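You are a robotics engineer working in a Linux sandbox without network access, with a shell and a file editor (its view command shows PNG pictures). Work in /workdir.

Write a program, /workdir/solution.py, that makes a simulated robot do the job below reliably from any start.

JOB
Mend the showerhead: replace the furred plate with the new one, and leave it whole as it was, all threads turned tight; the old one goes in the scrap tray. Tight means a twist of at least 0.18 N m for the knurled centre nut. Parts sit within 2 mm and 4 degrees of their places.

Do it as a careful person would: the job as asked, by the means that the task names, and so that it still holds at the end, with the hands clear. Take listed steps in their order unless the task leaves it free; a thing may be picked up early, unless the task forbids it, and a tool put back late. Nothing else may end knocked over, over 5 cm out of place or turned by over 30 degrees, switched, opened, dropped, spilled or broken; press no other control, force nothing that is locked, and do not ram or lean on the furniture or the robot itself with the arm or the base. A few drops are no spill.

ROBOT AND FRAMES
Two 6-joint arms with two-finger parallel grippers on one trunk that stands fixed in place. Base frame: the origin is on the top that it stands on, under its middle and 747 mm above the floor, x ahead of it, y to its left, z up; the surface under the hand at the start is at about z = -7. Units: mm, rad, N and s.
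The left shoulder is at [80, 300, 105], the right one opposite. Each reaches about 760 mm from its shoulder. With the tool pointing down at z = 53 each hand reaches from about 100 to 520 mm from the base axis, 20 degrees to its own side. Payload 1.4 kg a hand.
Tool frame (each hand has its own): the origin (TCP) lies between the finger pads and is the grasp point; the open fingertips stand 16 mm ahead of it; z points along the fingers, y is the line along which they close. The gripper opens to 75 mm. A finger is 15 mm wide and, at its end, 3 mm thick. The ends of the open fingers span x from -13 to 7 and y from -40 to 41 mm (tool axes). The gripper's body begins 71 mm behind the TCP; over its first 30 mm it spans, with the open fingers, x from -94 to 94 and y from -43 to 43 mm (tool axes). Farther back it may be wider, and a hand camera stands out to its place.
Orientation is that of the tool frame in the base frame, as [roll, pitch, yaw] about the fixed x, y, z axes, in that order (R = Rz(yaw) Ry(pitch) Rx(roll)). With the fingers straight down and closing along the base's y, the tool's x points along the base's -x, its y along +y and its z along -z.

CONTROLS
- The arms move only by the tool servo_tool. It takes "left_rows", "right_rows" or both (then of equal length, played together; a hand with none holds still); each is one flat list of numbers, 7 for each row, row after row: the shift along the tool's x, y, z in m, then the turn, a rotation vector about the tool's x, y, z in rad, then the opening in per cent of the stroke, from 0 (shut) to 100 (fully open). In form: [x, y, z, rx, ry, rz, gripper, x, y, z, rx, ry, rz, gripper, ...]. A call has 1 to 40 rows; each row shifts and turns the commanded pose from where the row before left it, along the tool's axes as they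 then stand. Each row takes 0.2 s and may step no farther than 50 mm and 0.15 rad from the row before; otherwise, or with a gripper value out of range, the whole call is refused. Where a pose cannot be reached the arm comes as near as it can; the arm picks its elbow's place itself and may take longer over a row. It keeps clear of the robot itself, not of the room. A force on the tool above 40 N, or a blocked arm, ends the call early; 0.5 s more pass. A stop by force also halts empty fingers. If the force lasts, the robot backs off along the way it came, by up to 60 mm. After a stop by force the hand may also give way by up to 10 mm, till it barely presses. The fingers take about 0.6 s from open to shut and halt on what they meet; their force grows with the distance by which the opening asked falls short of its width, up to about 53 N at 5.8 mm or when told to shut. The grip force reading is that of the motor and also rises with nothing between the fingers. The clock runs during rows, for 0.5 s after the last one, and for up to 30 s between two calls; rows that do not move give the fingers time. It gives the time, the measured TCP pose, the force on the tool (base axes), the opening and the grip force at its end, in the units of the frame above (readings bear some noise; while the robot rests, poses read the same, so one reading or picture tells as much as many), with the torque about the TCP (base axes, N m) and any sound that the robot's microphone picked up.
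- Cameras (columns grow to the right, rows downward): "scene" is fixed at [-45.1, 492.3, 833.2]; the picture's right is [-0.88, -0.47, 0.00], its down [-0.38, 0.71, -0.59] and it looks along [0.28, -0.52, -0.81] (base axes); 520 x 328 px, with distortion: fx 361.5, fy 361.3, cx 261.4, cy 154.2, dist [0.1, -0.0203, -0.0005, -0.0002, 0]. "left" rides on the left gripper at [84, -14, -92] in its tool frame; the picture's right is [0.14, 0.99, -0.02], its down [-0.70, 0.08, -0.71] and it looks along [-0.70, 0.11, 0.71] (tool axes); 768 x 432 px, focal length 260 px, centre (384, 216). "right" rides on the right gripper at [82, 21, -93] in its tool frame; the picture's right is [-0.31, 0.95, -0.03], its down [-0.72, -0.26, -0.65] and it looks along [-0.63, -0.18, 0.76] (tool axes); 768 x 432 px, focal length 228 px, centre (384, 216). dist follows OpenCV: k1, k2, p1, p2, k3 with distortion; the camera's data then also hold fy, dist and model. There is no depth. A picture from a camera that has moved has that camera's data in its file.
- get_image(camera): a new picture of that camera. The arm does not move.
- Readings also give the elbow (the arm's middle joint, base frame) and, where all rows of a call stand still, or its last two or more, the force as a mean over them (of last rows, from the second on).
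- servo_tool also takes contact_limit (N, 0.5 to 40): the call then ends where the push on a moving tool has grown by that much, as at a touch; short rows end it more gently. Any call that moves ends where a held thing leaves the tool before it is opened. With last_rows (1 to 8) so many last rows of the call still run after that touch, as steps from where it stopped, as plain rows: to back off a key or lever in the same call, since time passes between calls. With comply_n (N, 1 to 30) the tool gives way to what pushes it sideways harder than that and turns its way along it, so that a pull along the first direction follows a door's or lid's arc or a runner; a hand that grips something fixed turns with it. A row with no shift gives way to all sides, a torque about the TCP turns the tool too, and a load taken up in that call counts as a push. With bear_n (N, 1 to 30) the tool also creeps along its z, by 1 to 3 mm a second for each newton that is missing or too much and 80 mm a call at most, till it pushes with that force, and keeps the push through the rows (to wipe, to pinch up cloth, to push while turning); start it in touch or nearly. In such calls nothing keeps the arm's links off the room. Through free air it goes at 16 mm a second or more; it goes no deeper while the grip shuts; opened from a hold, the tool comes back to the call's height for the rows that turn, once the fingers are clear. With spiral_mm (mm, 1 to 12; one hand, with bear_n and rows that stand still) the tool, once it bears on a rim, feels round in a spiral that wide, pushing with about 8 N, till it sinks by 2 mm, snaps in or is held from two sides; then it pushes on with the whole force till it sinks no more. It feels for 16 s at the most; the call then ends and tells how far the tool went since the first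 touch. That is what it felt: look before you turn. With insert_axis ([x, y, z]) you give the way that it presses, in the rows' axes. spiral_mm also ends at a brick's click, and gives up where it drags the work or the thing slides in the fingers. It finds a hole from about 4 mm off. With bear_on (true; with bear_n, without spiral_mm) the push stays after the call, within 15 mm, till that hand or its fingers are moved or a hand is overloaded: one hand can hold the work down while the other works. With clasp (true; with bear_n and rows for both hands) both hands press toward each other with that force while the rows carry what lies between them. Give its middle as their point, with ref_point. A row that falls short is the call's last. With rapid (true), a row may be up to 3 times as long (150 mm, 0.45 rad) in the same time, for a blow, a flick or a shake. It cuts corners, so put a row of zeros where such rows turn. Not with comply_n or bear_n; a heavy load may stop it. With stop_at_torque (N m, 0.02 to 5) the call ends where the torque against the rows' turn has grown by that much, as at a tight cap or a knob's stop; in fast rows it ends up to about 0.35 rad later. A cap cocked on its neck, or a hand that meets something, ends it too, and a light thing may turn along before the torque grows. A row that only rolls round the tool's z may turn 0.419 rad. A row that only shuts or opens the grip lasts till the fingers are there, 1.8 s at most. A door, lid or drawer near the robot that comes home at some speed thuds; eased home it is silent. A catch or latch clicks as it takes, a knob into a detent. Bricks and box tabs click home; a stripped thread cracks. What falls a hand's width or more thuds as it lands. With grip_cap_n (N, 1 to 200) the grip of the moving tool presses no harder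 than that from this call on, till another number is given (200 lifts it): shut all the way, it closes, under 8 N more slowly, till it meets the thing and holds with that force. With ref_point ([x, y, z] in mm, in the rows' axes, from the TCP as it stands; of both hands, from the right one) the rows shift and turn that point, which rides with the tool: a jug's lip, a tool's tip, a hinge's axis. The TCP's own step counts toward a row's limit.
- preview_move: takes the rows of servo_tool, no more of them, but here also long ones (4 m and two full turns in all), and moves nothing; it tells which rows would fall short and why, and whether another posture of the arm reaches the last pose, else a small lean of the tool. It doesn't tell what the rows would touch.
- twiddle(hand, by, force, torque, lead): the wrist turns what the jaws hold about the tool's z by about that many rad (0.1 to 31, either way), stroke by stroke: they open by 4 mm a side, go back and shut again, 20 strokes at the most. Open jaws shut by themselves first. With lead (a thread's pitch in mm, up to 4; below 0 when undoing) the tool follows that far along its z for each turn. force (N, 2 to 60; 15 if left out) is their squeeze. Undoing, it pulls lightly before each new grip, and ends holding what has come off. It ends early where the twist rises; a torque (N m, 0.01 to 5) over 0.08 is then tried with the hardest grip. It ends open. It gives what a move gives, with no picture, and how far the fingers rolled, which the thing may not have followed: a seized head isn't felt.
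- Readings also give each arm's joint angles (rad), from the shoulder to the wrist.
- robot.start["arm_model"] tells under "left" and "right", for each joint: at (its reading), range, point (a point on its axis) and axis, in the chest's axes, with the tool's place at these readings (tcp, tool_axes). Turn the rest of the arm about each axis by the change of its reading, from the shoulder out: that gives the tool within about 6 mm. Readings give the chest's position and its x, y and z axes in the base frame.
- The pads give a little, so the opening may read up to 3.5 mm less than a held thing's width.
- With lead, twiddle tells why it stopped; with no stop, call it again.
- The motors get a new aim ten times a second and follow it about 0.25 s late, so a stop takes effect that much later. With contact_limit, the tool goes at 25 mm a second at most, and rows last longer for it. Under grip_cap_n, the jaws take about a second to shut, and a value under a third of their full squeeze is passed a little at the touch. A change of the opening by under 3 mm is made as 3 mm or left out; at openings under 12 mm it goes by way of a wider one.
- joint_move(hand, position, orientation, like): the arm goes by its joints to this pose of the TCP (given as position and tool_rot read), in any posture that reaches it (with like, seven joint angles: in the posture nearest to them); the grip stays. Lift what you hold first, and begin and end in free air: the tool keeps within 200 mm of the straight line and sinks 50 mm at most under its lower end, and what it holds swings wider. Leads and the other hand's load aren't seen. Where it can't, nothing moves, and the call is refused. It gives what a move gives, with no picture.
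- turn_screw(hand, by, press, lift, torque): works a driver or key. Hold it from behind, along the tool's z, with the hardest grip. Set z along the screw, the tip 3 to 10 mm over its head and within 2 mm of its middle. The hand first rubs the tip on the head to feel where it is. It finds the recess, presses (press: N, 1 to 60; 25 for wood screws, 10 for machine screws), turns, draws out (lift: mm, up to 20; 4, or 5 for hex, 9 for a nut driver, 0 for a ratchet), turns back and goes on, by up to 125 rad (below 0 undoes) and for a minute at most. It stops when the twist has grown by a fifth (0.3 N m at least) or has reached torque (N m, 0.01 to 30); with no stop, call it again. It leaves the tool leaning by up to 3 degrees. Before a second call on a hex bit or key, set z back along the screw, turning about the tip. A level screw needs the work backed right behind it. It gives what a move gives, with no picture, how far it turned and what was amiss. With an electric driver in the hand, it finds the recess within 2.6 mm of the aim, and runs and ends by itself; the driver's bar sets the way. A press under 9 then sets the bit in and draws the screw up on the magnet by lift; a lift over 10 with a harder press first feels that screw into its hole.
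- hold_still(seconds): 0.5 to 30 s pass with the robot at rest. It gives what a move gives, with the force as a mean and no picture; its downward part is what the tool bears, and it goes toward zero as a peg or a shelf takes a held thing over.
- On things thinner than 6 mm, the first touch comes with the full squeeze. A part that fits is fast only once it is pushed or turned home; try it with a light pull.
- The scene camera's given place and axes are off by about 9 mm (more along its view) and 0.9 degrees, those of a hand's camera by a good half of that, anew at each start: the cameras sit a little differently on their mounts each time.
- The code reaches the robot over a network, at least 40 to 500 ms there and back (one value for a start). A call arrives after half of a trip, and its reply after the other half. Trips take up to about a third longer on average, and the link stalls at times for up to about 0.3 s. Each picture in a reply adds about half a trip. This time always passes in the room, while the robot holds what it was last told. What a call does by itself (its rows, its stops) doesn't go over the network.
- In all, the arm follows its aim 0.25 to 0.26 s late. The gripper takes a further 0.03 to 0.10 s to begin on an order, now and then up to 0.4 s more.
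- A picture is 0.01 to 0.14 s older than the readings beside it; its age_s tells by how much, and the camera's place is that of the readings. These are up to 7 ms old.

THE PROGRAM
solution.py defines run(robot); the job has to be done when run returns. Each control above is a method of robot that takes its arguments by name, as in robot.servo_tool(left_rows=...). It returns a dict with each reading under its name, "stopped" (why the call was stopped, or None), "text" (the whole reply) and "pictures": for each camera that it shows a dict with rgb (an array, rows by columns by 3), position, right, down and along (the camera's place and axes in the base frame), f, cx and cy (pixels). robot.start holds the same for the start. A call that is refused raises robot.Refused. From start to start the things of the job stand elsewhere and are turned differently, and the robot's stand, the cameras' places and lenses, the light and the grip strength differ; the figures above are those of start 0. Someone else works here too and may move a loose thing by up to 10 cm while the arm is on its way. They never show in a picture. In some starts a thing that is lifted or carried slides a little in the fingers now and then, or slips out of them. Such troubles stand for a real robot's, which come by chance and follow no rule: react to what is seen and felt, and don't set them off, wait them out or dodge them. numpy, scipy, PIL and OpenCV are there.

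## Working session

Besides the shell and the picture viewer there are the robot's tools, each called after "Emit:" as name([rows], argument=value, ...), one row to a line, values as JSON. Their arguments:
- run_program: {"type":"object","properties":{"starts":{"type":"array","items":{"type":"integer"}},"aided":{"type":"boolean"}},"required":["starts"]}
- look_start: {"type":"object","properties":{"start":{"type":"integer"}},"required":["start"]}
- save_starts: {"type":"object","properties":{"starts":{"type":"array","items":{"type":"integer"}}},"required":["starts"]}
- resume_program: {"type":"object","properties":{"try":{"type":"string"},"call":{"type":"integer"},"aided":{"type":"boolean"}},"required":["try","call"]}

Start 0 reads:
time: 0.0
left_position: [396.1, 295.3, 114.7]
left_tool_rot: [-3.137, -0.019, 3.14]
left_contact_force: [0.6, 0.5, 0.0]
left_torque: [-0.02, -0.01, 0.03]
left_gripper_width: 75.0
left_grasp_force: 0.1
left_joint angles: [0.01, 0.44, 0.0, 1.33, 1.391, 1.566, 0.009]
left_elbow: [192.7, 299.1, 344.1]
right_position: [397.1, -295.2, 120.2]
right_tool_rot: [3.135, -0.03, -3.141]
right_contact_force: [0.0, -0.2, 1.1]
right_torque: [0.0, 0.0, -0.01]
right_gripper_width: 75.0
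right_grasp_force: 0.1
right_joint angles: [0.009, 0.457, 0.0, 1.286, 1.428, 1.564, 0.01]
right_elbow: [197.0, -299.0, 342.1]
chest position: [-0.0, -0.0, 105.2]
chest axes: [[1.0, 0.0, 0.0], [0.0, 1.0, 0.0], [0.0, 0.0, 1.0]]
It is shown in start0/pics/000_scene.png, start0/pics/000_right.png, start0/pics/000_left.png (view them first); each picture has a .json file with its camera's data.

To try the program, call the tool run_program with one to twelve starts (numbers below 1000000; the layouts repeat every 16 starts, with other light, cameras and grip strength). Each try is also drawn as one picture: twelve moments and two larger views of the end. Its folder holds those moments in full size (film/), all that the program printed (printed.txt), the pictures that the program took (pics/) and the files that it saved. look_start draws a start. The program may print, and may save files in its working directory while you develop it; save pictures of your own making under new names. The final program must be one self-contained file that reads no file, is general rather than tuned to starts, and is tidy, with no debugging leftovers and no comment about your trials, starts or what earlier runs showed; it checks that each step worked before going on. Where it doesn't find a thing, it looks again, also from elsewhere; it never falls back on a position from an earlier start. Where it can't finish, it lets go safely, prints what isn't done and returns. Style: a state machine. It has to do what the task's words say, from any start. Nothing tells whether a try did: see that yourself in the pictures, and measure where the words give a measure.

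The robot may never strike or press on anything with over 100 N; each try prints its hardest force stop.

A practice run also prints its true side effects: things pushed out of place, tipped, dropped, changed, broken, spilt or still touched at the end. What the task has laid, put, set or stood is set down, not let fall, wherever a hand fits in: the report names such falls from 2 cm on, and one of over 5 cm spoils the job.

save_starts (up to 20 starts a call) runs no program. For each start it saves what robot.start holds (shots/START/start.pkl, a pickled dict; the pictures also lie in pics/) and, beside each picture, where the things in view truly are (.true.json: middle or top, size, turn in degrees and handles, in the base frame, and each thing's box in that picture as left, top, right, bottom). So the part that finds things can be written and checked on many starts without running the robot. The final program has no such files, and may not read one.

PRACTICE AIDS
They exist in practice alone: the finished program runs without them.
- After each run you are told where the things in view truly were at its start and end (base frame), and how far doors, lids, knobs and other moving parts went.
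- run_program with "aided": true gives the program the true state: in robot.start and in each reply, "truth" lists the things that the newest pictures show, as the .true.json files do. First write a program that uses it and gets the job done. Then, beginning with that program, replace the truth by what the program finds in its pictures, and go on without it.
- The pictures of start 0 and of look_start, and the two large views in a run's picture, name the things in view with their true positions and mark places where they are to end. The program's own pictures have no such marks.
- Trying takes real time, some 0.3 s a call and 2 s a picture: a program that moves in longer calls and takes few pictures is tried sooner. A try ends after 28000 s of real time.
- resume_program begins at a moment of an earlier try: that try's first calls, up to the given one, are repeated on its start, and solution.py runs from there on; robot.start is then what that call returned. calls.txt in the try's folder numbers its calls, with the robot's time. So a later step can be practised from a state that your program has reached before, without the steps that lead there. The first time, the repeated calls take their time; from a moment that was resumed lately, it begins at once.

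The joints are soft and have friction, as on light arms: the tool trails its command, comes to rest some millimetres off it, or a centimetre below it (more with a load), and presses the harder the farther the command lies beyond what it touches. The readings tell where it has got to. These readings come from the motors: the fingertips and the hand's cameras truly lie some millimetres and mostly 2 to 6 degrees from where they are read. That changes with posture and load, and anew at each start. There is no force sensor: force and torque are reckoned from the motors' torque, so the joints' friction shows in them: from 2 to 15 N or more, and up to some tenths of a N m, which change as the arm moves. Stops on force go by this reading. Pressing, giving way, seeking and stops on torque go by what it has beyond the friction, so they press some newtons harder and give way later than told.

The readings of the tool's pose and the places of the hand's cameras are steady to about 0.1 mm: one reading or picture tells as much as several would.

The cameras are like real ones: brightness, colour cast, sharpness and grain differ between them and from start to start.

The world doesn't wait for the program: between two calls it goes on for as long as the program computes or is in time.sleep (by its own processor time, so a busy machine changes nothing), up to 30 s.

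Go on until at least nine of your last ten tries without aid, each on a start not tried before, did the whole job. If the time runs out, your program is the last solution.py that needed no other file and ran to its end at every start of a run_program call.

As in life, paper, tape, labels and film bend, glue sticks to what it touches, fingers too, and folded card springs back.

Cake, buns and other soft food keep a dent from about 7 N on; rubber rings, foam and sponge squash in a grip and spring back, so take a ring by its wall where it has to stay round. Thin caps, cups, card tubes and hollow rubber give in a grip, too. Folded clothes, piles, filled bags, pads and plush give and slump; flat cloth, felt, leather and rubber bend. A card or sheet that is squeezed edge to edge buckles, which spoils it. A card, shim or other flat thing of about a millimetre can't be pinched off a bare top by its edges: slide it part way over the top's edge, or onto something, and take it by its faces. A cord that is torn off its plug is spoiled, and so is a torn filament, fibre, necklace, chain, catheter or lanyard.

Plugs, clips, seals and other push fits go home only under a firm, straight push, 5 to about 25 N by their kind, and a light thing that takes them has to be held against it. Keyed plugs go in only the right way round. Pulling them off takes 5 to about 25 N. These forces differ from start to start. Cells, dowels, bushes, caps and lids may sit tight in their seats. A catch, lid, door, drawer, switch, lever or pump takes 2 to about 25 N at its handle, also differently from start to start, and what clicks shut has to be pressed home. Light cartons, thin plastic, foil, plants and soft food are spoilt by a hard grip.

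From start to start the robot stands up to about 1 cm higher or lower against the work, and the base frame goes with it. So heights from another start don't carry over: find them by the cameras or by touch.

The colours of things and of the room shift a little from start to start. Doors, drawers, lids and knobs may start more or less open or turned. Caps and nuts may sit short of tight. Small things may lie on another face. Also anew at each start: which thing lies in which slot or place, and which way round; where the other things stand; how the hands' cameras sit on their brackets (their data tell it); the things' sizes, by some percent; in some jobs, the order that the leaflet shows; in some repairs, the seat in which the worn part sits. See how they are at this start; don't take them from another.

View /workdir/start0/pics/000_scene.png

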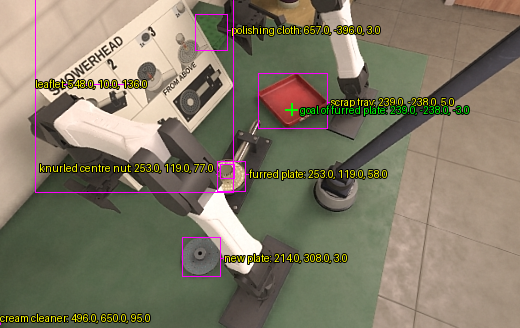

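View /workdir/start0/pics/000_right.png

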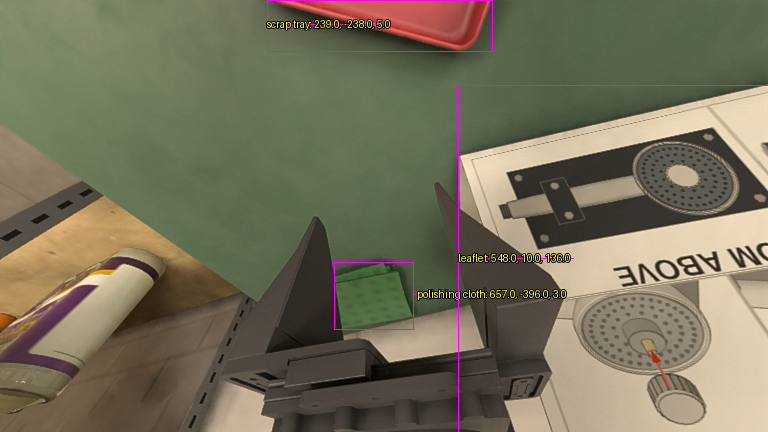

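View /workdir/start0/pics/000_left.png

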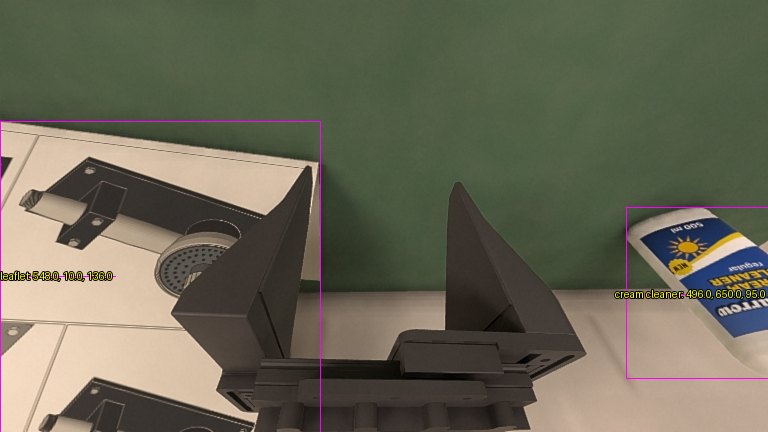

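```bash
cd /workdir; ls -laR . | head -50; for f in start0/pics/*.json; do echo $f; cat $f; echo; done; nproc; free -g; python3 -V; python3 -c "import cv2, scipy, numpy; print(cv2.__version__, scipy.__version__, numpy.__version__)"
```

```text
.:
total 16
drwxr-xr-x  4 agent agent 4096 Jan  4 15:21 .
drwxr-xr-x 22 root  root  4096 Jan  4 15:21 ..
drwxr-xr-x  2 agent agent 4096 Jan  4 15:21 pics
drwxr-xr-x  3 agent agent 4096 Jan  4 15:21 start0

./pics:
total 8
drwxr-xr-x 2 agent agent 4096 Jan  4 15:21 .
drwxr-xr-x 4 agent agent 4096 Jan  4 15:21 ..

./start0:
total 12
drwxr-xr-x 3 agent agent 4096 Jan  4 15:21 .
drwxr-xr-x 4 agent agent 4096 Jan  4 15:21 ..
drwxr-xr-x 2 agent agent 4096 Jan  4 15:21 pics

./start0/pics:
total 1012
drwxr-xr-x 2 agent agent   4096 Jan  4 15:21 .
drwxr-xr-x 3 agent agent   4096 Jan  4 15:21 ..
-rw-r--r-- 1 agent agent    194 Jan  1  1970 000_left.json
-rw-r--r-- 1 agent agent 370150 Jan  1  1970 000_left.png
-rw-r--r-- 1 agent agent    195 Jan  1  1970 000_right.json
-rw-r--r-- 1 agent agent 387469 Jan  1  1970 000_right.png
-rw-r--r-- 1 agent agent    272 Jan  1  1970 000_scene.json
-rw-r--r-- 1 agent agent 250152 Jan  1  1970 000_scene.png
start0/pics/000_left.json
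{"position": [313.6, 282.9, 207.8], "right": [-0.136, 0.9905, 0.0193], "down": [0.7157, 0.0848, 0.6932], "along": [0.6851, 0.1081, -0.7205], "f": 260.1, "cx": 384.0, "cy": 216.0, "age_s": 0.122}
start0/pics/000_right.json
{"position": [318.0, -274.8, 216.5], "right": [0.3094, 0.9505, 0.032], "down": [0.7347, -0.2602, 0.6265], "along": [0.6037, -0.1702, -0.7788], "f": 228.3, "cx": 384.0, "cy": 216.0, "age_s": 0.11}
start0/pics/000_scene.json
{"position": [-45.1, 492.3, 833.2], "right": [-0.8812, -0.4728, 0.0], "down": [-0.3834, 0.7146, -0.5851], "along": [0.2766, -0.5156, -0.811], "f": 361.5, "cx": 261.4, "cy": 154.2, "fy": 361.3, "dist": [0.1, -0.0203, -0.0005, -0.0002, 0], "model": "radial", "age_s": 0.116}
2
               total        used        free      shared  buff/cache   available
Mem:               3           0           3           0           0           3
Swap:              0           0           0
Python 3.13.15
4.12.0 1.16.1 2.3.5
```

Emit:
save_starts(starts=[0,1,2,3,4,5,6,7,8,9,10,11,12,13,14,15])

```text
shots/0: start.pkl, pics/000_scene.true.json, pics/000_right.true.json, pics/000_left.true.json
shots/1: start.pkl, pics/000_scene.true.json, pics/000_right.true.json, pics/000_left.true.json
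shots/2: start.pkl, pics/000_scene.true.json, pics/000_right.true.json, pics/000_left.true.json
shots/3: start.pkl, pics/000_scene.true.json, pics/000_right.true.json, pics/000_left.true.json
shots/4: start.pkl, pics/000_scene.true.json, pics/000_right.true.json, pics/000_left.true.json
shots/5: start.pkl, pics/000_scene.true.json, pics/000_right.true.json, pics/000_left.true.json
shots/6: start.pkl, pics/000_scene.true.json, pics/000_right.true.json, pics/000_left.true.json
shots/7: start.pkl, pics/000_scene.true.json, pics/000_right.true.json, pics/000_left.true.json
shots/8: start.pkl, pics/000_scene.true.json, pics/000_right.true.json, pics/000_left.true.json
shots/9: start.pkl, pics/000_scene.true.json, pics/000_right.true.json, pics/000_left.true.json
shots/10: start.pkl, pics/000_scene.true.json, pics/000_right.true.json, pics/000_left.true.json
shots/11: start.pkl, pics/000_scene.true.json, pics/000_right.true.json, pics/000_left.true.json
shots/12: start.pkl, pics/000_scene.true.json, pics/000_right.true.json, pics/000_left.true.json
shots/13: start.pkl, pics/000_scene.true.json, pics/000_right.true.json, pics/000_left.true.json
shots/14: start.pkl, pics/000_scene.true.json, pics/000_right.true.json, pics/000_left.true.json
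shots/15: start.pkl, pics/000_scene.true.json, pics/000_right.true.json, pics/000_left.true.json
```

```bash
cd /workdir; ls shots/0 shots/0/pics; cat shots/0/pics/000_scene.true.json; echo; python3 -c "
import pickle
d=pickle.load(open('shots/0/start.pkl','rb'))
for k,v in d.items():
    if k=='pictures':
        for c,p in v.items(): print(c,{a:(b.shape if a=='rgb' else b) for a,b in p.items()})
    else: print(k,repr(v))
"
```

```text
shots/0:
pics
start.pkl

shots/0/pics:
000_left.json
000_left.png
000_left.true.json
000_right.json
000_right.png
000_right.true.json
000_scene.json
000_scene.png
000_scene.true.json
{"time_s": 0.0, "things": [{"name": "new plate", "centre": [214.0, 308.0, 3.0], "size": [89.0, 89.0, 20.0], "yaw": -82.0, "tilt": 0, "foot_top_z": [-7.0, 13.0], "box": [182, 237, 220, 276]}, {"name": "knurled centre nut", "centre": [253.0, 119.0, 77.0], "size": [33.0, 33.0, 16.0], "yaw": -91.0, "tilt": 0, "foot_top_z": [69.0, 85.0], "box": [220, 164, 234, 178]}, {"name": "furred plate", "centre": [253.0, 119.0, 58.0], "size": [89.0, 89.0, 20.0], "yaw": -83.0, "tilt": 0, "foot_top_z": [48.0, 68.0], "box": [217, 161, 245, 191]}, {"name": "scrap tray", "top": [239.0, -238.0, -3.0], "size": [149.0, 149.0], "yaw": -117.0}, {"name": "scrap tray", "centre": [239.0, -238.0, 5.0], "size": [159.0, 159.0, 24.0], "yaw": -117.0, "tilt": 0, "foot_top_z": [-7.0, 18.0], "box": [258, 73, 327, 128]}, {"name": "polishing cloth", "centre": [657.0, -396.0, 3.0], "size": [161.0, 168.0, 20.0], "yaw": -89.0, "tilt": 0, "foot_top_z": [-8.0, 15.0], "box": [195, 14, 227, 50]}, {"name": "leaflet", "centre": [548.0, 10.0, 136.0], "size": [453.0, 208.0, 286.0], "yaw": -92.0, "tilt": 0, "foot_top_z": [-7.0, 280.0], "box": [35, -18, 233, 192]}, {"name": "cream cleaner", "centre": [496.0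, 650.0, 95.0], "size": [79.0, 46.0, 204.0], "yaw": -58.0, "tilt": 0, "foot_top_z": [-7.0, 197.0], "box": [-31, 313, -1, 338]}]}
stopped None
text 'time: 0.0\nleft_position: [396.1, 295.3, 114.7]\nleft_tool_rot: [-3.137, -0.019, 3.14]\nleft_contact_force: [0.6, 0.5, 0.0]\nleft_torque: [-0.02, -0.01, 0.03]\nleft_gripper_width: 75.0\nleft_grasp_force: 0.1\nleft_joint angles: [0.01, 0.44, 0.0, 1.33, 1.391, 1.566, 0.009]\nleft_elbow: [192.7, 299.1, 344.1]\nright_position: [397.1, -295.2, 120.2]\nright_tool_rot: [3.135, -0.03, -3.141]\nright_contact_force: [0.0, -0.2, 1.1]\nright_torque: [0.0, 0.0, -0.01]\nright_gripper_width: 75.0\nright_grasp_force: 0.1\nright_joint angles: [0.009, 0.457, 0.0, 1.286, 1.428, 1.564, 0.01]\nright_elbow: [197.0, -299.0, 342.1]\nchest position: [-0.0, -0.0, 105.2]\nchest axes: [[1.0, 0.0, 0.0], [0.0, 1.0, 0.0], [0.0, 0.0, 1.0]]'
time 0.0
left_position [396.1, 295.3, 114.7]
left_tool_rot [-3.137, -0.019, 3.14]
left_contact_force [0.6, 0.5, 0.0]
left_torque [-0.02, -0.01, 0.03]
left_gripper_width 75.0
left_grasp_force 0.1
left_joint angles [0.01, 0.44, 0.0, 1.33, 1.391, 1.566, 0.009]
left_elbow [192.7, 299.1, 344.1]
right_position [397.1, -295.2, 120.2]
right_tool_rot [3.135, -0.03, -3.141]
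right_contact_force [0.0, -0.2, 1.1]
right_torque [0.0, 0.0, -0.01]
right_gripper_width 75.0
right_grasp_force 0.1
right_joint angles [0.009, 0.457, 0.0, 1.286, 1.428, 1.564, 0.01]
right_elbow [197.0, -299.0, 342.1]
chest position [-0.0, -0.0, 105.2]
chest axes [[1.0, 0.0, 0.0], [0.0, 1.0, 0.0], [0.0, 0.0, 1.0]]
scene {'position': array([-45.1, 492.3, 833.2]), 'right': array([-0.8812, -0.4728,  0.    ]), 'down': array([-0.3834,  0.7146, -0.5851]), 'along': array([ 0.2766, -0.5156, -0.811 ]), 'f': 361.5, 'cx': 261.4, 'cy': 154.2, 'fy': 361.3, 'dist': array([ 0.1   , -0.0203, -0.0005, -0.0002,  0.    ]), 'model': 'radial', 'age_s': 0.116, 'rgb': (328, 520, 3)}
right {'position': array([ 318. , -274.8,  216.5]), 'right': array([0.3094, 0.9505, 0.032 ]), 'down': array([ 0.7347, -0.2602,  0.6265]), 'along': array([ 0.6037, -0.1702, -0.7788]), 'f': 228.3, 'cx': 384.0, 'cy': 216.0, 'age_s': 0.11, 'rgb': (432, 768, 3)}
left {'position': array([313.6, 282.9, 207.8]), 'right': array([-0.136 ,  0.9905,  0.0193]), 'down': array([0.7157, 0.0848, 0.6932]), 'along': array([ 0.6851,  0.1081, -0.7205]), 'f': 260.1, 'cx': 384.0, 'cy': 216.0, 'age_s': 0.122, 'rgb': (432, 768, 3)}
arm_model {'left': {'at': [0.00977, 0.44017, 0.00017, 1.32959, 1.3905, 1.56556, 0.00855], 'range': [[-2.58309, 3.01942], [-1.53589, 2.05949], [0.0, 0.0], [0.03491, 3.05433], [-1.53589, 1.53589], [0.03491, 3.10669], [-2.05949, 2.05949]], 'point': [[60.0, 300.0, -40.9], [80.0, 299.8, 0.0], [80.0, 299.8, 0.0], [192.5, 298.7, 238.9], [444.5, 296.2, 249.2], [482.6, 295.8, 174.5], [442.5, 296.1, 139.9]], 'axis': [[0.0, 0.0, -1.0], [0.0098, 1.0, 0.0], [0.0, 0.0, 0.0], [0.0098, 1.0, 0.0], [0.0098, 1.0, 0.0], [0.9998, -0.0098, -0.0188], [0.0189, 0.0051, 0.9998]], 'slides': [False, False, False, False, False, False, False],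 'tcp': [396.0, 295.4, 9.8], 'tool_axes': [[-0.9998, 0.0013, 0.0189], [0.0012, 1.0, -0.0051], [-0.0189, -0.0051, -0.9998]]}, 'right': {'at': [0.00942, 0.45728, 0.0, 1.28561, 1.42855, 1.56416, 0.00977], 'range': [[-2.58309, 3.01942], [-1.53589, 2.05949], [0.0, 0.0], [0.03491, 3.05433], [-1.53589, 1.53589], [0.03491, 3.10669], [-2.05949, 2.05949]], 'point': [[60.0, -300.0, -40.9], [80.0, -299.8, 0.0], [80.0, -299.8, 0.0], [196.5, -298.7, 236.9], [448.2, -296.3, 254.1], [485.5, -296.0, 179.0], [444.9, -296.1, 144.8]], 'axis': [[0.0, 0.0, 1.0], [-0.0094, 1.0, 0.0], [0.0, 0.0, 0.0], [-0.0094, 1.0, 0.0], [-0.0094, 1.0, 0.0], [-0.9995, -0.0094, 0.0297], [-0.0298, 0.0064, -0.9995]], 'slides': [False, False, False, False, False, False, False], 'tcp': [397.1, -295.3, 15.2], 'tool_axes': [[-0.9996, 0.0005, 0.0298], [0.0006, 1.0, 0.0064], [-0.0298, 0.0064, -0.9995]]}}
```

```bash
cd /workdir; mkdir -p dev; cat > dev/mont.py <<'E'
import sys, cv2, numpy as np
def mont(files, out, cols=4, scale=1.0):
    ims=[cv2.imread(f) if isinstance(f,str) else f for f in files]
    ims=[cv2.resize(i,None,fx=scale,fy=scale,interpolation=cv2.INTER_CUBIC if scale>1 else cv2.INTER_AREA) for i in ims]
    h=max(i.shape[0] for i in ims); w=max(i.shape[1] for i in ims)
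    rows=(len(ims)+cols-1)//cols
    M=np.zeros((rows*h,cols*w,3),np.uint8)
    for k,i in enumerate(ims):
        M[k//cols*h:k//cols*h+i.shape[0],k%cols*w:k%cols*w+i.shape[1]]=i
    cv2.imwrite(out,M)
if __name__=='__main__':
    mont(sys.argv[4:],sys.argv[1],int(sys.argv[2]),float(sys.argv[3]))
E
python3 dev/mont.py dev/m1.png 3 1.2 $(for i in 0 1 2 3 4 5 6 7 8; do echo shots/$i/pics/000_scene.png; done)
python3 dev/mont.py dev/m2.png 3 1.2 $(for i in 9 10 11 12 13 14 15; do echo shots/$i/pics/000_scene.png; done)
```

```text
(no output)
```

View /workdir/dev/m1.png

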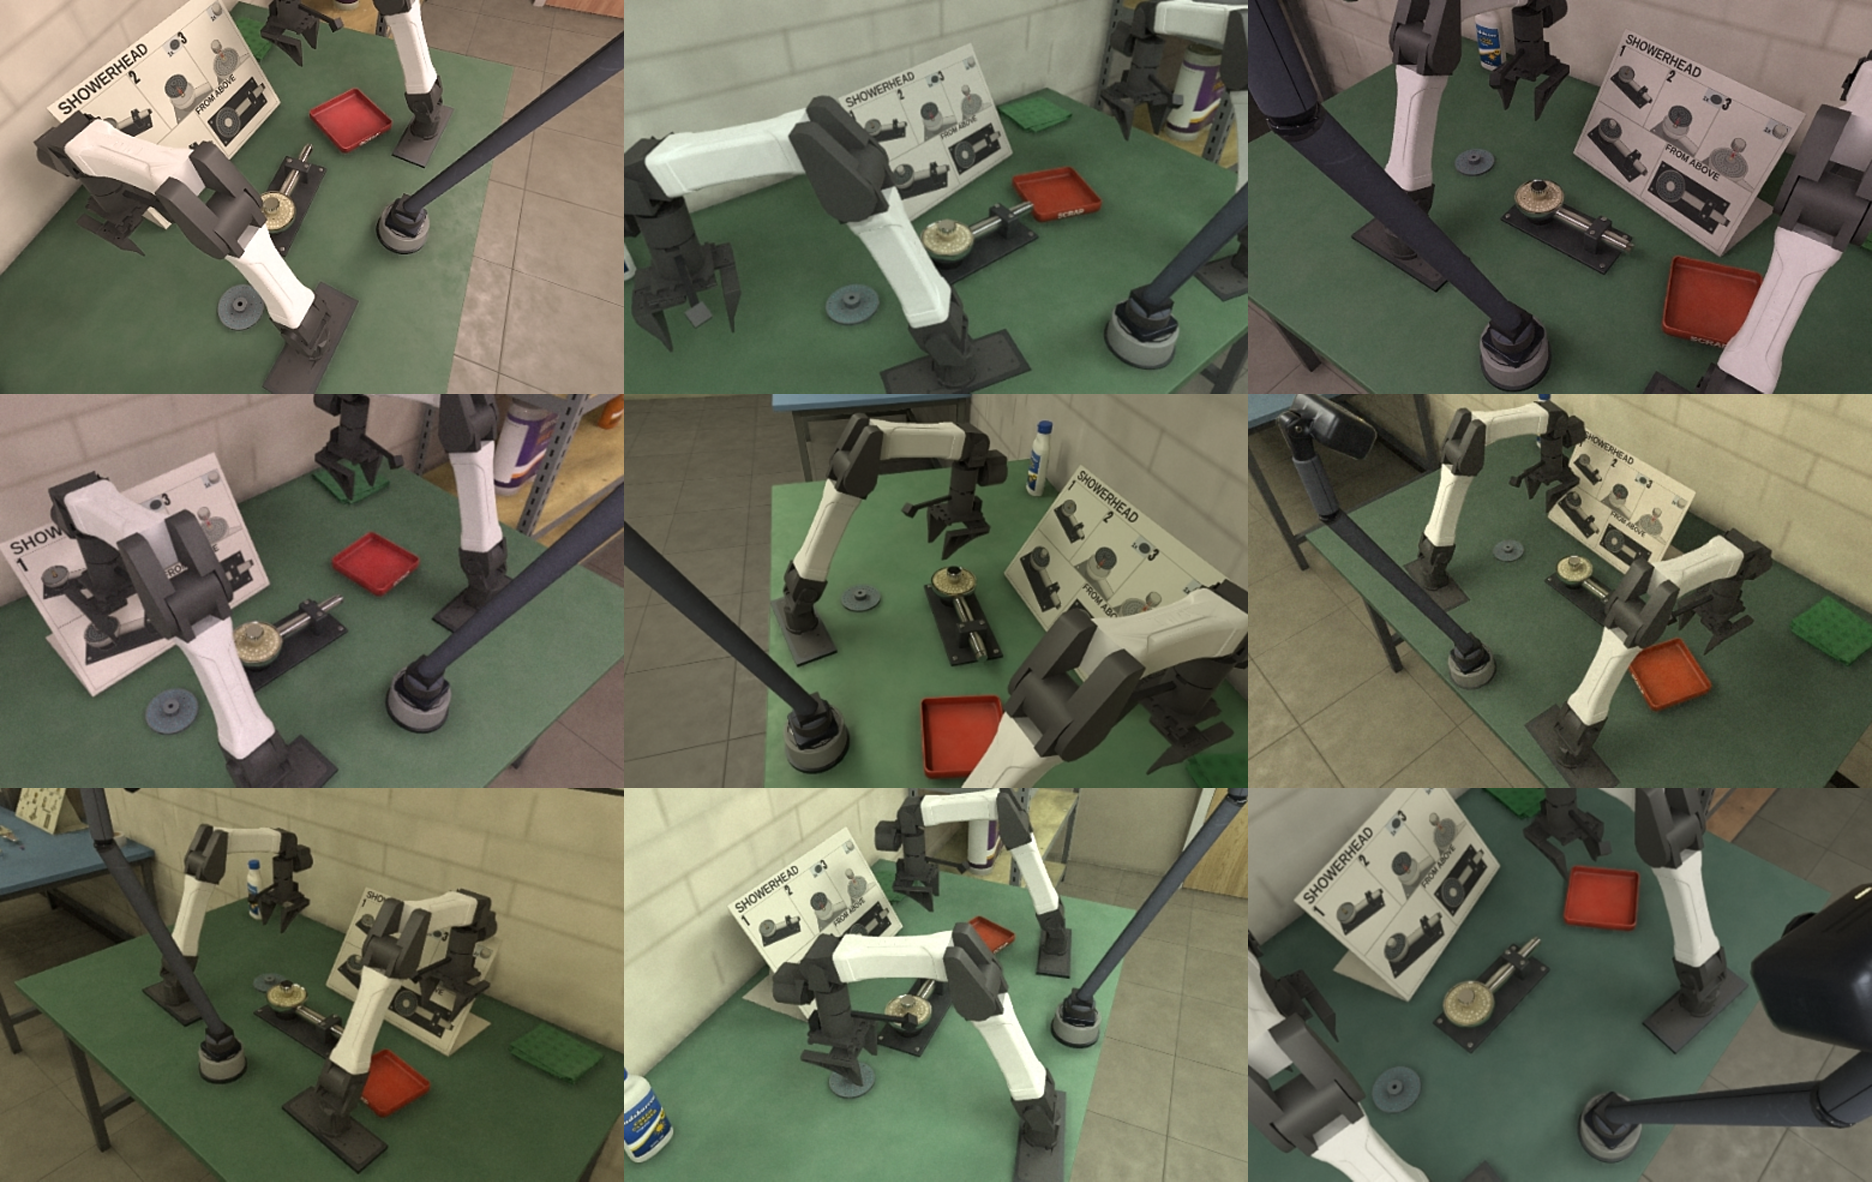

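View /workdir/dev/m2.png

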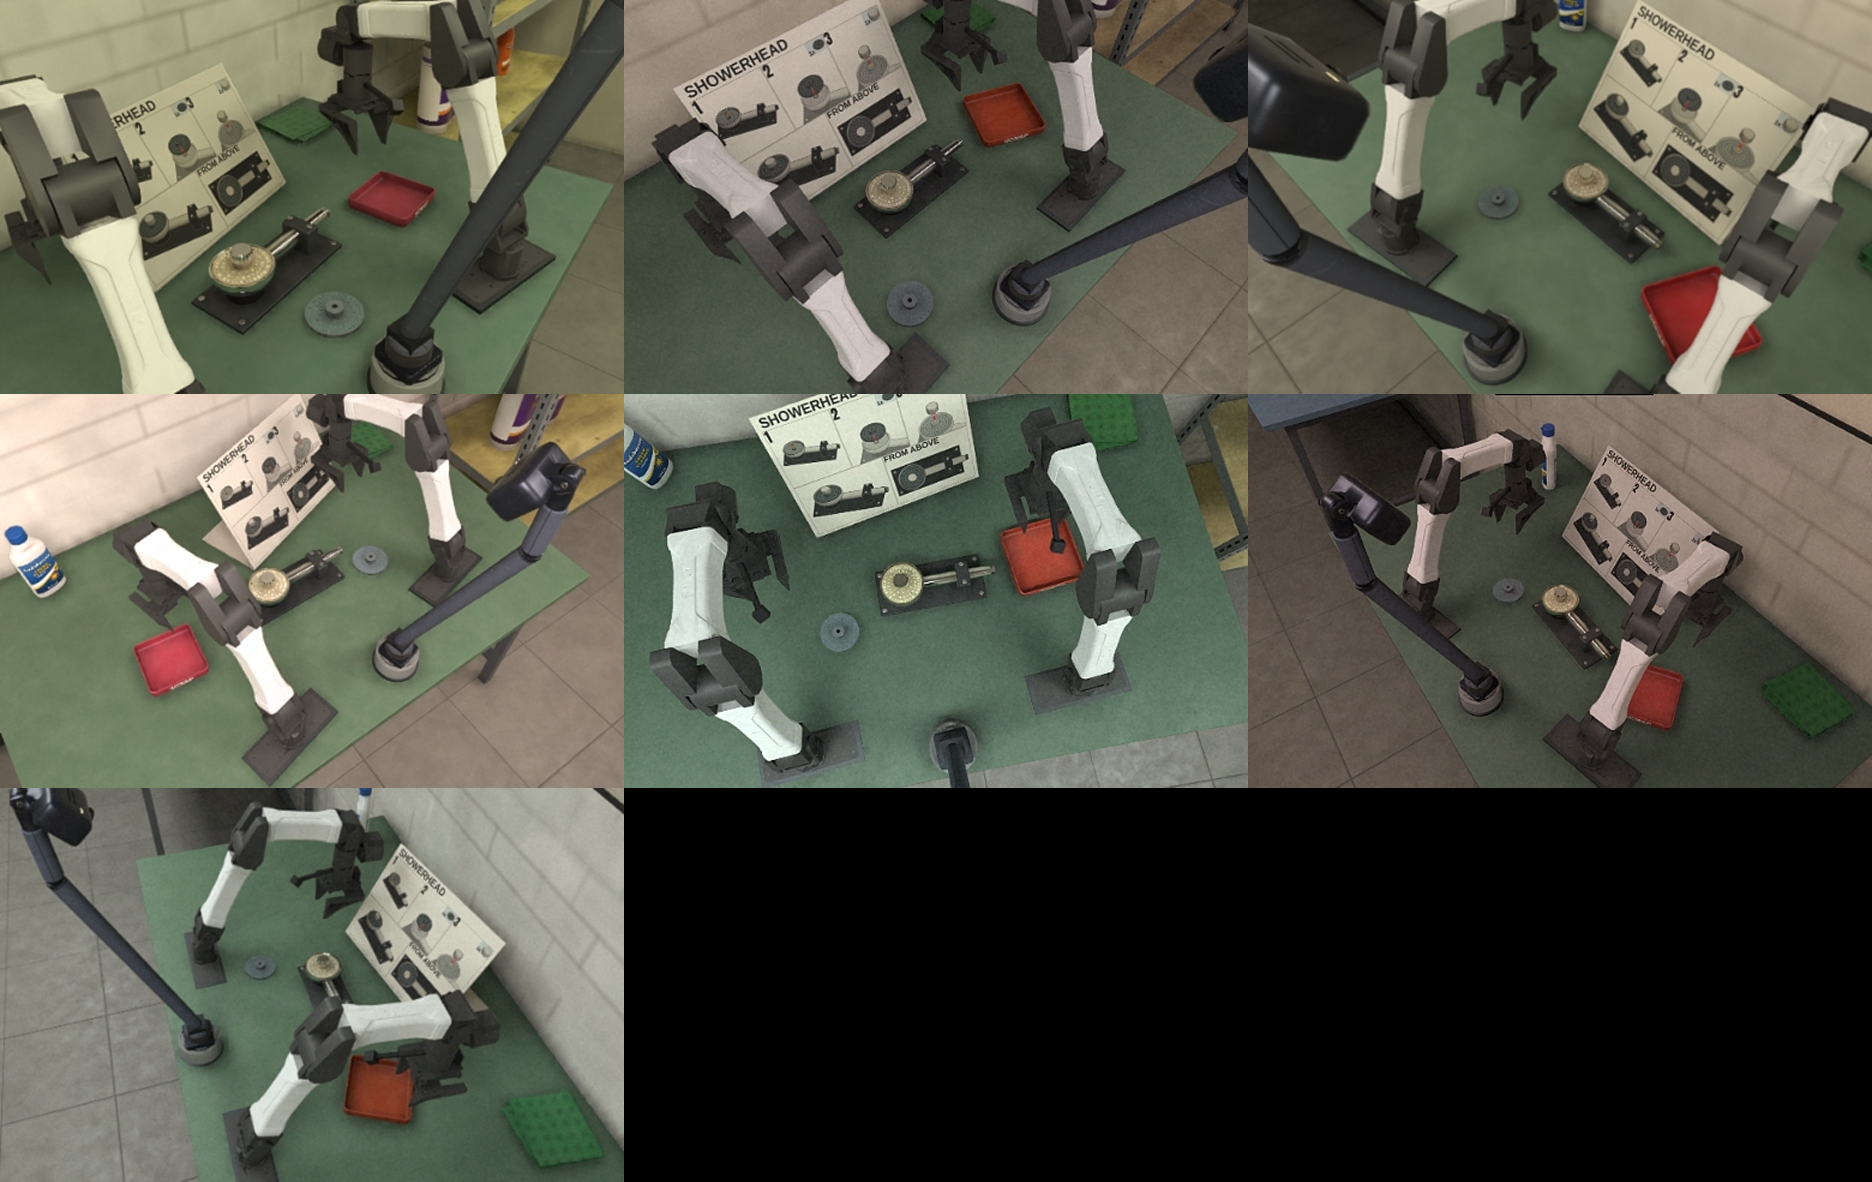

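```bash
cd /workdir; python3 -c "
import json,glob
for i in range(16):
    seen={}
    for c in ['scene','left','right']:
        for t in json.load(open(f'shots/{i}/pics/000_{c}.true.json'))['things']:
            if 'centre' in t: seen[t['name']]=t
    print('---',i)
    for n,t in seen.items(): print('  ',n,t['centre'],t['size'],t['yaw'],t['tilt'],t['foot_top_z'])
    for c in ['scene','left','right']: 
        j=json.load(open(f'shots/{i}/pics/000_{c}.json')); print('  ',c,j['position'],j['along'],j['f'],j.get('dist'))
"
```

```text
--- 0
   new plate [214.0, 308.0, 3.0] [89.0, 89.0, 20.0] -82.0 0 [-7.0, 13.0]
   knurled centre nut [253.0, 119.0, 77.0] [33.0, 33.0, 16.0] -91.0 0 [69.0, 85.0]
   furred plate [253.0, 119.0, 58.0] [89.0, 89.0, 20.0] -83.0 0 [48.0, 68.0]
   scrap tray [239.0, -238.0, 5.0] [159.0, 159.0, 24.0] -117.0 0 [-7.0, 18.0]
   polishing cloth [657.0, -396.0, 3.0] [161.0, 168.0, 20.0] -89.0 0 [-8.0, 15.0]
   leaflet [548.0, 10.0, 136.0] [453.0, 208.0, 286.0] -92.0 0 [-7.0, 280.0]
   cream cleaner [496.0, 650.0, 95.0] [79.0, 46.0, 204.0] -58.0 0 [-7.0, 197.0]
   scene [-45.1, 492.3, 833.2] [0.2766, -0.5156, -0.811] 361.5 [0.1, -0.0203, -0.0005, -0.0002, 0]
   left [313.6, 282.9, 207.8] [0.6851, 0.1081, -0.7205] 260.1 None
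   right [318.0, -274.8, 216.5] [0.6037, -0.1702, -0.7788] 228.3 None
--- 1
   new plate [252.0, 413.0, 8.0] [91.0, 91.0, 20.0] 167.0 0 [-2.0, 18.0]
   knurled centre nut [290.0, 218.0, 83.0] [34.0, 34.0, 16.0] -159.0 0 [75.0, 91.0]
   furred plate [290.0, 218.0, 64.0] [91.0, 91.0, 20.0] -76.0 0 [54.0, 74.0]
   scrap tray [393.0, -83.0, 11.0] [152.0, 152.0, 26.0] -96.0 0 [-2.0, 24.0]
   cream cleaner [496.0, 795.0, 96.0] [76.0, 44.0, 195.0] -105.0 0 [-2.0, 193.0]
   polishing cloth [759.0, -240.0, 8.0] [161.0, 168.0, 20.0] -82.0 0 [-3.0, 19.0]
   scene [-415.1, 498.7, 697.3] [0.7522, -0.308, -0.5825] 441.8 [0.084, -0.0232, 0.001, -0.0014, 0]
   left [105.1, 614.5, 201.7] [0.6288, 0.211, -0.7484] 269.5 None
   right [324.3, -275.2, 214.4] [0.6626, -0.0672, -0.746] 243.4 None
--- 2
   new plate [307.0, 363.0, 2.0] [85.0, 85.0, 19.0] -75.0 0 [-7.0, 12.0]
   knurled centre nut [260.0, 147.0, 72.0] [32.0, 32.0, 15.0] 144.0 0 [65.0, 80.0]
   furred plate [260.0, 147.0, 55.0] [85.0, 85.0, 19.0] -89.0 0 [46.0, 64.0]
   scrap tray [259.0, -210.0, 5.0] [150.0, 150.0, 24.0] -70.0 0 [-7.0, 17.0]
   polishing cloth [606.0, -404.0, 3.0] [161.0, 168.0, 20.0] -95.0 0 [-8.0, 14.0]
   leaflet [497.0, -10.0, 118.0] [394.0, 181.0, 249.0] -103.0 0 [-7.0, 242.0]
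   cream cleaner [633.0, 585.0, 88.0] [74.0, 43.0, 190.0] -86.0 0 [-7.0, 183.0]
   scene [-301.2, -312.8, 763.8] [0.5883, 0.4103, -0.6968] 437.4 [0.1, -0.0141, -0.0007, -0.0008, 0]
   left [323.1, 281.4, 205.1] [0.6433, 0.1636, -0.7479] 279.9 None
   right [321.8, -277.5, 213.5] [0.6602, -0.1161, -0.7421] 271.6 None
--- 3
   new plate [294.0, 317.0, 3.0] [89.0, 89.0, 20.0] -78.0 0 [-7.0, 13.0]
   knurled centre nut [272.0, 139.0, 78.0] [34.0, 34.0, 16.0] 16.0 0 [70.0, 86.0]
   furred plate [272.0, 139.0, 59.0] [89.0, 89.0, 20.0] -96.0 0 [49.0, 68.0]
   leaflet [512.0, 188.0, 126.0] [419.0, 192.0, 265.0] -91.0 0 [-7.0, 258.0]
   scrap tray [287.0, -231.0, 6.0] [146.0, 146.0, 25.0] -89.0 0 [-7.0, 19.0]
   polishing cloth [554.0, -451.0, 3.0] [161.0, 168.0, 20.0] -102.0 0 [-8.0, 15.0]
   cream cleaner [627.0, 580.0, 102.0] [85.0, 49.0, 217.0] -34.0 0 [-7.0, 211.0]
   scene [-212.2, 496.2, 781.6] [0.5054, -0.4909, -0.7097] 427.9 [0.1, -0.05, 0.0001, -0.0001, 0]
   left [316.0, 274.4, 213.3] [0.6385, 0.1496, -0.755] 254.6 None
   right [317.9, -279.8, 222.2] [0.5665, -0.1655, -0.8073] 234.7 None
--- 4
   new plate [208.0, 326.0, 2.0] [93.0, 93.0, 20.0] -18.0 0 [-8.0, 12.0]
   knurled centre nut [398.0, 218.0, 78.0] [35.0, 35.0, 16.0] -105.0 0 [70.0, 86.0]
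   furred plate [398.0, 218.0, 59.0] [93.0, 93.0, 20.0] -105.0 0 [49.0, 70.0]
   polishing cloth [585.0, -412.0, 2.0] [161.0, 168.0, 20.0] -111.0 0 [-9.0, 13.0]
   scrap tray [232.0, -110.0, 5.0] [148.0, 148.0, 26.0] -114.0 0 [-8.0, 18.0]
   leaflet [624.0, 19.0, 128.0] [429.0, 197.0, 271.0] -99.0 0 [-8.0, 263.0]
   scene [-55.2, -511.2, 750.8] [0.3457, 0.6705, -0.6564] 402.0 [0.0914, -0.0115, -0.0019, 0.0016, 0]
   left [319.8, 275.2, 196.4] [0.6387, 0.0816, -0.7651] 264.1 None
   right [321.7, -278.1, 211.5] [0.6046, -0.1461, -0.783] 255.2 None
--- 5
   new plate [277.0, 281.0, 9.0] [85.0, 85.0, 19.0] 68.0 0 [0.0, 19.0]
   knurled centre nut [351.0, 75.0, 81.0] [32.0, 32.0, 15.0] -153.0 0 [73.0, 88.0]
   furred plate [351.0, 75.0, 62.0] [85.0, 85.0, 19.0] -82.0 0 [52.0, 71.0]
   scrap tray [345.0, -284.0, 13.0] [147.0, 147.0, 26.0] -105.0 0 [0.0, 26.0]
   leaflet [558.0, 146.0, 124.0] [394.0, 181.0, 249.0] -85.0 0 [0.0, 249.0]
   polishing cloth [761.0, -432.0, 10.0] [161.0, 168.0, 20.0] -88.0 0 [-2.0, 21.0]
   cream cleaner [662.0, 641.0, 98.0] [77.0, 44.0, 197.0] -86.0 0 [0.0, 197.0]Traceback (most recent call last):
  File "<string>", line 9, in <module>
    for n,t in seen.items(): print('  ',n,t['centre'],t['size'],t['yaw'],t['tilt'],t['foot_top_z'])
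                                                      ~^^^^^^^^
KeyError: 'size'
```

```bash
cd /workdir; python3 -c "
import json,glob,pickle
for i in range(16):
    seen={}
    for c in ['scene','left','right']:
        for t in json.load(open(f'shots/{i}/pics/000_{c}.true.json'))['things']:
            if 'centre' in t: seen[t['name']]=t
    d=pickle.load(open(f'shots/{i}/start.pkl','rb'))
    print('---',i,d['left_position'],d['left_tool_rot'],d['right_position'],d['right_tool_rot'],d['chest position'])
    for n,t in seen.items():
        if n in('polishing cloth','cream cleaner'): continue
        if i<5: continue
        print('  ',n,t['centre'],t.get('size'),t.get('yaw'),t.get('tilt'),t.get('foot_top_z'), t if 'size' not in t else '')
"
```

```text
--- 0 [396.1, 295.3, 114.7] [-3.137, -0.019, 3.14] [397.1, -295.2, 120.2] [3.135, -0.03, -3.141] [-0.0, -0.0, 105.2]
--- 1 [187.1, 628.1, 112.8] [3.134, -0.008, -3.136] [396.6, -295.4, 120.4] [3.134, -0.033, -3.14] [0.0, -0.1, 105.0]
--- 2 [396.1, 295.2, 114.9] [-3.133, -0.018, 3.14] [396.8, -296.0, 120.1] [3.136, -0.03, 3.14] [-0.1, 0.1, 105.0]
--- 3 [395.0, 295.7, 121.7] [-3.135, -0.024, 3.141] [399.2, -295.5, 126.9] [3.136, -0.019, 3.138] [0.2, -0.1, 104.9]
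--- 4 [397.5, 295.4, 105.2] [-3.136, -0.014, 3.142] [398.5, -295.5, 119.2] [3.135, -0.026, -3.142] [0.2, -0.1, 105.0]
--- 5 [396.9, 295.0, 114.9] [-3.135, -0.016, 3.14] [396.6, -295.2, 120.2] [3.133, -0.033, -3.138] [-0.0, -0.1, 105.1]
   new plate [277.0, 281.0, 9.0] [85.0, 85.0, 19.0] 68.0 0 [0.0, 19.0] 
   knurled centre nut [351.0, 75.0, 81.0] [32.0, 32.0, 15.0] -153.0 0 [73.0, 88.0] 
   furred plate [351.0, 75.0, 62.0] [85.0, 85.0, 19.0] -82.0 0 [52.0, 71.0] 
   scrap tray [345.0, -284.0, 13.0] [147.0, 147.0, 26.0] -105.0 0 [0.0, 26.0] 
   leaflet [558.0, 146.0, 124.0] [394.0, 181.0, 249.0] -85.0 0 [0.0, 249.0] 
   cream cleaner flip lid [662.0, 641.0, 202.0] None None None None {'name': 'cream cleaner flip lid', 'centre': [662.0, 641.0, 202.0], 'handles': [[641.0, 639.0, 198.0]], 'moves': 'turns', 'axis': [-0.07, 1.0, 0.0], 'pivot': [681.0, 642.0, 198.0], 'now': -0.0, 'shut_open': [0.0, 150.0]}
--- 6 [396.0, 295.5, 114.8] [-3.135, -0.019, 3.14] [396.5, -295.8, 120.1] [3.136, -0.033, 3.141] [0.0, 0.0, 105.1]
   new plate [299.0, 199.0, 2.0] [96.0, 96.0, 21.0] 103.0 0 [-9.0, 12.0] 
   knurled centre nut [238.0, 51.0, 83.0] [36.0, 36.0, 17.0] -53.0 0 [74.0, 91.0] 
   furred plate [238.0, 51.0, 61.0] [96.0, 96.0, 21.0] -87.0 0 [50.0, 72.0] 
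   leaflet [505.0, -125.0, 122.0] [415.0, 190.0, 262.0] -90.0 0 [-9.0, 253.0] 
   scrap tray [226.0, -292.0, 3.0] [145.0, 145.0, 24.0] -98.0 0 [-9.0, 15.0] 
   cream cleaner flip lid [548.0, 577.0, 189.0] None None None None {'name': 'cream cleaner flip lid', 'centre': [548.0, 577.0, 189.0], 'handles': [[529.0, 582.0, 185.0]], 'moves': 'turns', 'axis': [0.22, 0.98, 0.0], 'pivot': [567.0, 573.0, 185.0], 'now': -0.0, 'shut_open': [0.0, 150.0]}
--- 7 [396.6, 295.8, 115.1] [-3.136, -0.018, -3.14] [397.2, -295.8, 120.1] [3.134, -0.032, 3.138] [0.1, 0.1, 105.1]
   new plate [455.0, 245.0, 2.0] [94.0, 94.0, 21.0] 50.0 0 [-9.0, 12.0] 
   knurled centre nut [375.0, 77.0, 79.0] [35.0, 35.0, 17.0] 105.0 0 [71.0, 88.0] 
   furred plate [375.0, 77.0, 60.0] [94.0, 94.0, 21.0] -101.0 0 [49.0, 70.0] 
   scrap tray [264.0, -308.0, 3.0] [141.0, 141.0, 24.0] -122.0 0 [-9.0, 15.0] 
   leaflet [652.0, -137.0, 131.0] [443.0, 203.0, 280.0] -104.0 0 [-9.0, 271.0] 
   cream cleaner flip lid [767.0, 459.0, 201.0] None None None None {'name': 'cream cleaner flip lid', 'centre': [767.0, 459.0, 201.0], 'handles': [[746.0, 465.0, 198.0]], 'moves': 'turns', 'axis': [0.27, 0.96, 0.0], 'pivot': [786.0, 453.0, 197.0], 'now': -0.0, 'shut_open': [0.0, 150.0]}
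--- 8 [396.8, 296.0, 114.3] [-3.134, -0.018, -3.14] [398.8, -295.8, 119.5] [3.136, -0.024, -3.141] [0.1, -0.0, 104.9]
   new plate [305.0, 233.0, 1.0] [84.0, 84.0, 18.0] -109.0 0 [-8.0, 11.0] 
   knurled centre nut [332.0, 44.0, 71.0] [31.0, 31.0, 15.0] 135.0 0 [63.0, 78.0] 
   furred plate [332.0, 44.0, 53.0] [84.0, 84.0, 18.0] -80.0 0 [44.0, 63.0] 
   scrap tray [370.0, -342.0, 4.0] [155.0, 155.0, 23.0] -49.0 0 [-8.0, 15.0] 
   leaflet [602.0, -21.0, 115.0] [388.0, 178.0, 245.0] -66.0 0 [-8.0, 237.0] 
--- 9 [396.5, 295.9, 115.3] [-3.136, -0.019, 3.141] [396.8, -295.0, 120.8] [3.135, -0.033, -3.141] [0.0, 0.1, 105.1]
   new plate [165.0, -6.0, 2.0] [97.0, 97.0, 21.0] 7.0 0 [-8.0, 13.0] 
   knurled centre nut [299.0, 79.0, 83.0] [36.0, 36.0, 17.0] -107.0 0 [74.0, 91.0] 
   furred plate [299.0, 79.0, 62.0] [97.0, 97.0, 21.0] -75.0 0 [52.0, 73.0] 
   scrap tray [340.0, -311.0, 4.0] [141.0, 141.0, 25.0] -75.0 0 [-8.0, 17.0] 
   leaflet [561.0, 42.0, 120.0] [408.0, 187.0, 258.0] -69.0 0 [-8.0, 249.0] 
--- 10 [395.5, 295.8, 114.6] [-3.138, -0.025, -3.14] [396.9, -295.5, 120.2] [3.135, -0.033, 3.14] [0.1, 0.0, 105.2]
   new plate [149.0, 156.0, 4.0] [90.0, 90.0, 20.0] -71.0 0 [-6.0, 14.0] 
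   knurled centre nut [339.0, 22.0, 80.0] [34.0, 34.0, 16.0] -115.0 0 [72.0, 88.0] 
   furred plate [339.0, 22.0, 60.0] [90.0, 90.0, 20.0] -93.0 0 [50.0, 70.0] 
   scrap tray [324.0, -347.0, 6.0] [159.0, 159.0, 26.0] -118.0 0 [-6.0, 19.0] 
   leaflet [574.0, 7.0, 136.0] [450.0, 206.0, 284.0] -94.0 0 [-6.0, 278.0] 
--- 11 [396.8, 295.3, 114.5] [-3.135, -0.015, 3.142] [398.2, -295.7, 119.3] [3.136, -0.026, 3.136] [-0.0, -0.2, 105.0]
   new plate [250.0, 211.0, 2.0] [85.0, 85.0, 19.0] -3.0 0 [-7.0, 12.0] 
   knurled centre nut [371.0, 72.0, 73.0] [32.0, 32.0, 15.0] 90.0 0 [65.0, 80.0] 
   furred plate [371.0, 72.0, 55.0] [85.0, 85.0, 19.0] -100.0 0 [46.0, 65.0] 
   scrap tray [264.0, -253.0, 6.0] [162.0, 162.0, 26.0] -126.0 0 [-7.0, 19.0] 
   leaflet [580.0, -28.0, 130.0] [434.0, 199.0, 274.0] -104.0 0 [-7.0, 267.0] 
--- 12 [396.0, 295.4, 115.4] [-3.134, -0.021, -3.142] [396.0, -295.9, 120.9] [3.138, -0.035, -3.142] [0.1, 0.1, 104.9]
   new plate [235.0, -196.0, 5.0] [96.0, 96.0, 21.0] -87.0 0 [-6.0, 15.0] 
   knurled centre nut [347.0, 77.0, 84.0] [36.0, 36.0, 17.0] -122.0 0 [76.0, 93.0] 
   furred plate [347.0, 77.0, 64.0] [96.0, 96.0, 21.0] -102.0 0 [54.0, 75.0] 
   scrap tray [391.0, 362.0, 8.0] [140.0, 140.0, 27.0] -109.0 0 [-6.0, 21.0] 
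   leaflet [564.0, -152.0, 124.0] [412.0, 189.0, 261.0] -83.0 0 [-6.0, 255.0] 
   cream cleaner flip lid [795.0, 434.0, 209.0] None None None None {'name': 'cream cleaner flip lid', 'centre': [795.0, 434.0, 209.0], 'handles': [[773.0, 432.0, 205.0]], 'moves': 'turns', 'axis': [-0.06, 1.0, 0.0], 'pivot': [816.0, 435.0, 205.0], 'now': -0.0, 'shut_open': [0.0, 150.0]}
--- 13 [397.2, 295.2, 113.7] [-3.135, -0.014, 3.141] [396.5, -296.1, 120.3] [3.137, -0.031, 3.14] [-0.2, 0.0, 105.1]
   new plate [299.0, 190.0, 8.0] [88.0, 88.0, 20.0] 25.0 0 [-2.0, 17.0] 
   knurled centre nut [360.0, 25.0, 82.0] [33.0, 33.0, 16.0] 74.0 0 [74.0, 90.0] 
   furred plate [360.0, 25.0, 62.0] [88.0, 88.0, 20.0] -94.0 0 [53.0, 72.0] 
   scrap tray [358.0, -305.0, 11.0] [159.0, 159.0, 27.0] -88.0 0 [-2.0, 25.0] 
   leaflet [660.0, 4.0, 131.0] [421.0, 193.0, 266.0] -82.0 0 [-2.0, 264.0] 
--- 14 [395.7, 295.0, 115.1] [-3.133, -0.021, -3.142] [396.8, -295.5, 120.0] [3.135, -0.031, -3.14] [0.0, 0.1, 105.1]
   new plate [284.0, 190.0, 4.0] [89.0, 89.0, 20.0] 28.0 0 [-6.0, 14.0] 
   knurled centre nut [323.0, 28.0, 78.0] [34.0, 34.0, 16.0] -92.0 0 [70.0, 86.0] 
   furred plate [323.0, 28.0, 59.0] [89.0, 89.0, 20.0] -104.0 0 [49.0, 69.0] 
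   scrap tray [268.0, -300.0, 6.0] [152.0, 152.0, 25.0] -68.0 0 [-6.0, 18.0] 
   leaflet [599.0, -11.0, 132.0] [437.0, 200.0, 276.0] -104.0 0 [-6.0, 270.0] 
   cream cleaner flip lid [729.0, 437.0, 208.0] None None None None {'name': 'cream cleaner flip lid', 'centre': [729.0, 437.0, 208.0], 'handles': [[712.0, 452.0, 204.0]], 'moves': 'turns', 'axis': [0.66, 0.75, 0.0], 'pivot': [744.0, 424.0, 204.0], 'now': -0.0, 'shut_open': [0.0, 150.0]}
--- 15 [397.7, 295.8, 114.0] [-3.136, -0.014, -3.141] [396.9, -295.9, 120.2] [3.133, -0.032, -3.129] [-0.1, 0.0, 105.1]
   new plate [199.0, 216.0, 8.0] [85.0, 85.0, 19.0] 71.0 0 [-1.0, 17.0] 
   knurled centre nut [351.0, 128.0, 78.0] [32.0, 32.0, 15.0] -89.0 0 [70.0, 85.0] 
   furred plate [351.0, 128.0, 61.0] [85.0, 85.0, 19.0] -89.0 0 [51.0, 70.0] 
   scrap tray [375.0, -232.0, 12.0] [149.0, 149.0, 26.0] -116.0 0 [-1.0, 25.0] 
   leaflet [604.0, 102.0, 128.0] [410.0, 188.0, 259.0] -79.0 0 [-1.0, 258.0] 
```

Emit:
look_start(start=9)

```text
time: 0.0
left_position: [396.5, 295.9, 115.3]
left_tool_rot: [-3.136, -0.019, 3.141]
left_contact_force: [0.0, 0.3, 0.4]
left_torque: [0.0, -0.04, -0.02]
left_gripper_width: 75.1
left_grasp_force: 0.0
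left_joint angles: [0.009, 0.442, 0.0, 1.325, 1.393, 1.566, 0.009]
left_elbow: [193.0, 299.1, 344.1]
right_position: [396.8, -295.0, 120.8]
right_tool_rot: [3.135, -0.033, -3.141]
right_contact_force: [-0.3, 0.6, -0.6]
right_torque: [0.01, 0.0, -0.02]
right_gripper_width: 75.1
right_grasp_force: 0.0
right_joint angles: [0.01, 0.459, 0.0, 1.281, 1.435, 1.564, 0.009]
right_elbow: [197.0, -298.8, 341.9]
chest position: [0.0, 0.1, 105.1]
chest axes: [[1.0, 0.0, 0.0], [0.0, 1.0, 0.0], [0.0, 0.0, 1.0]]
pictures: runs/002_start9/pics/000_scene.png, runs/002_start9/pics/000_right.png, runs/002_start9/pics/000_left.png
```

```bash
cd /workdir; python3 dev/mont.py dev/m1.png 2 1.0 $(for i in 2 3 6 9; do echo shots/$i/pics/000_left.png shots/$i/pics/000_right.png; done); python3 -c "
import cv2
i=cv2.imread('shots/9/pics/000_scene.png')[30:300,70:380]
cv2.imwrite('dev/m2.png',cv2.resize(i,None,fx=4,fy=4,interpolation=cv2.INTER_CUBIC))"
```

```text
(no output)
```

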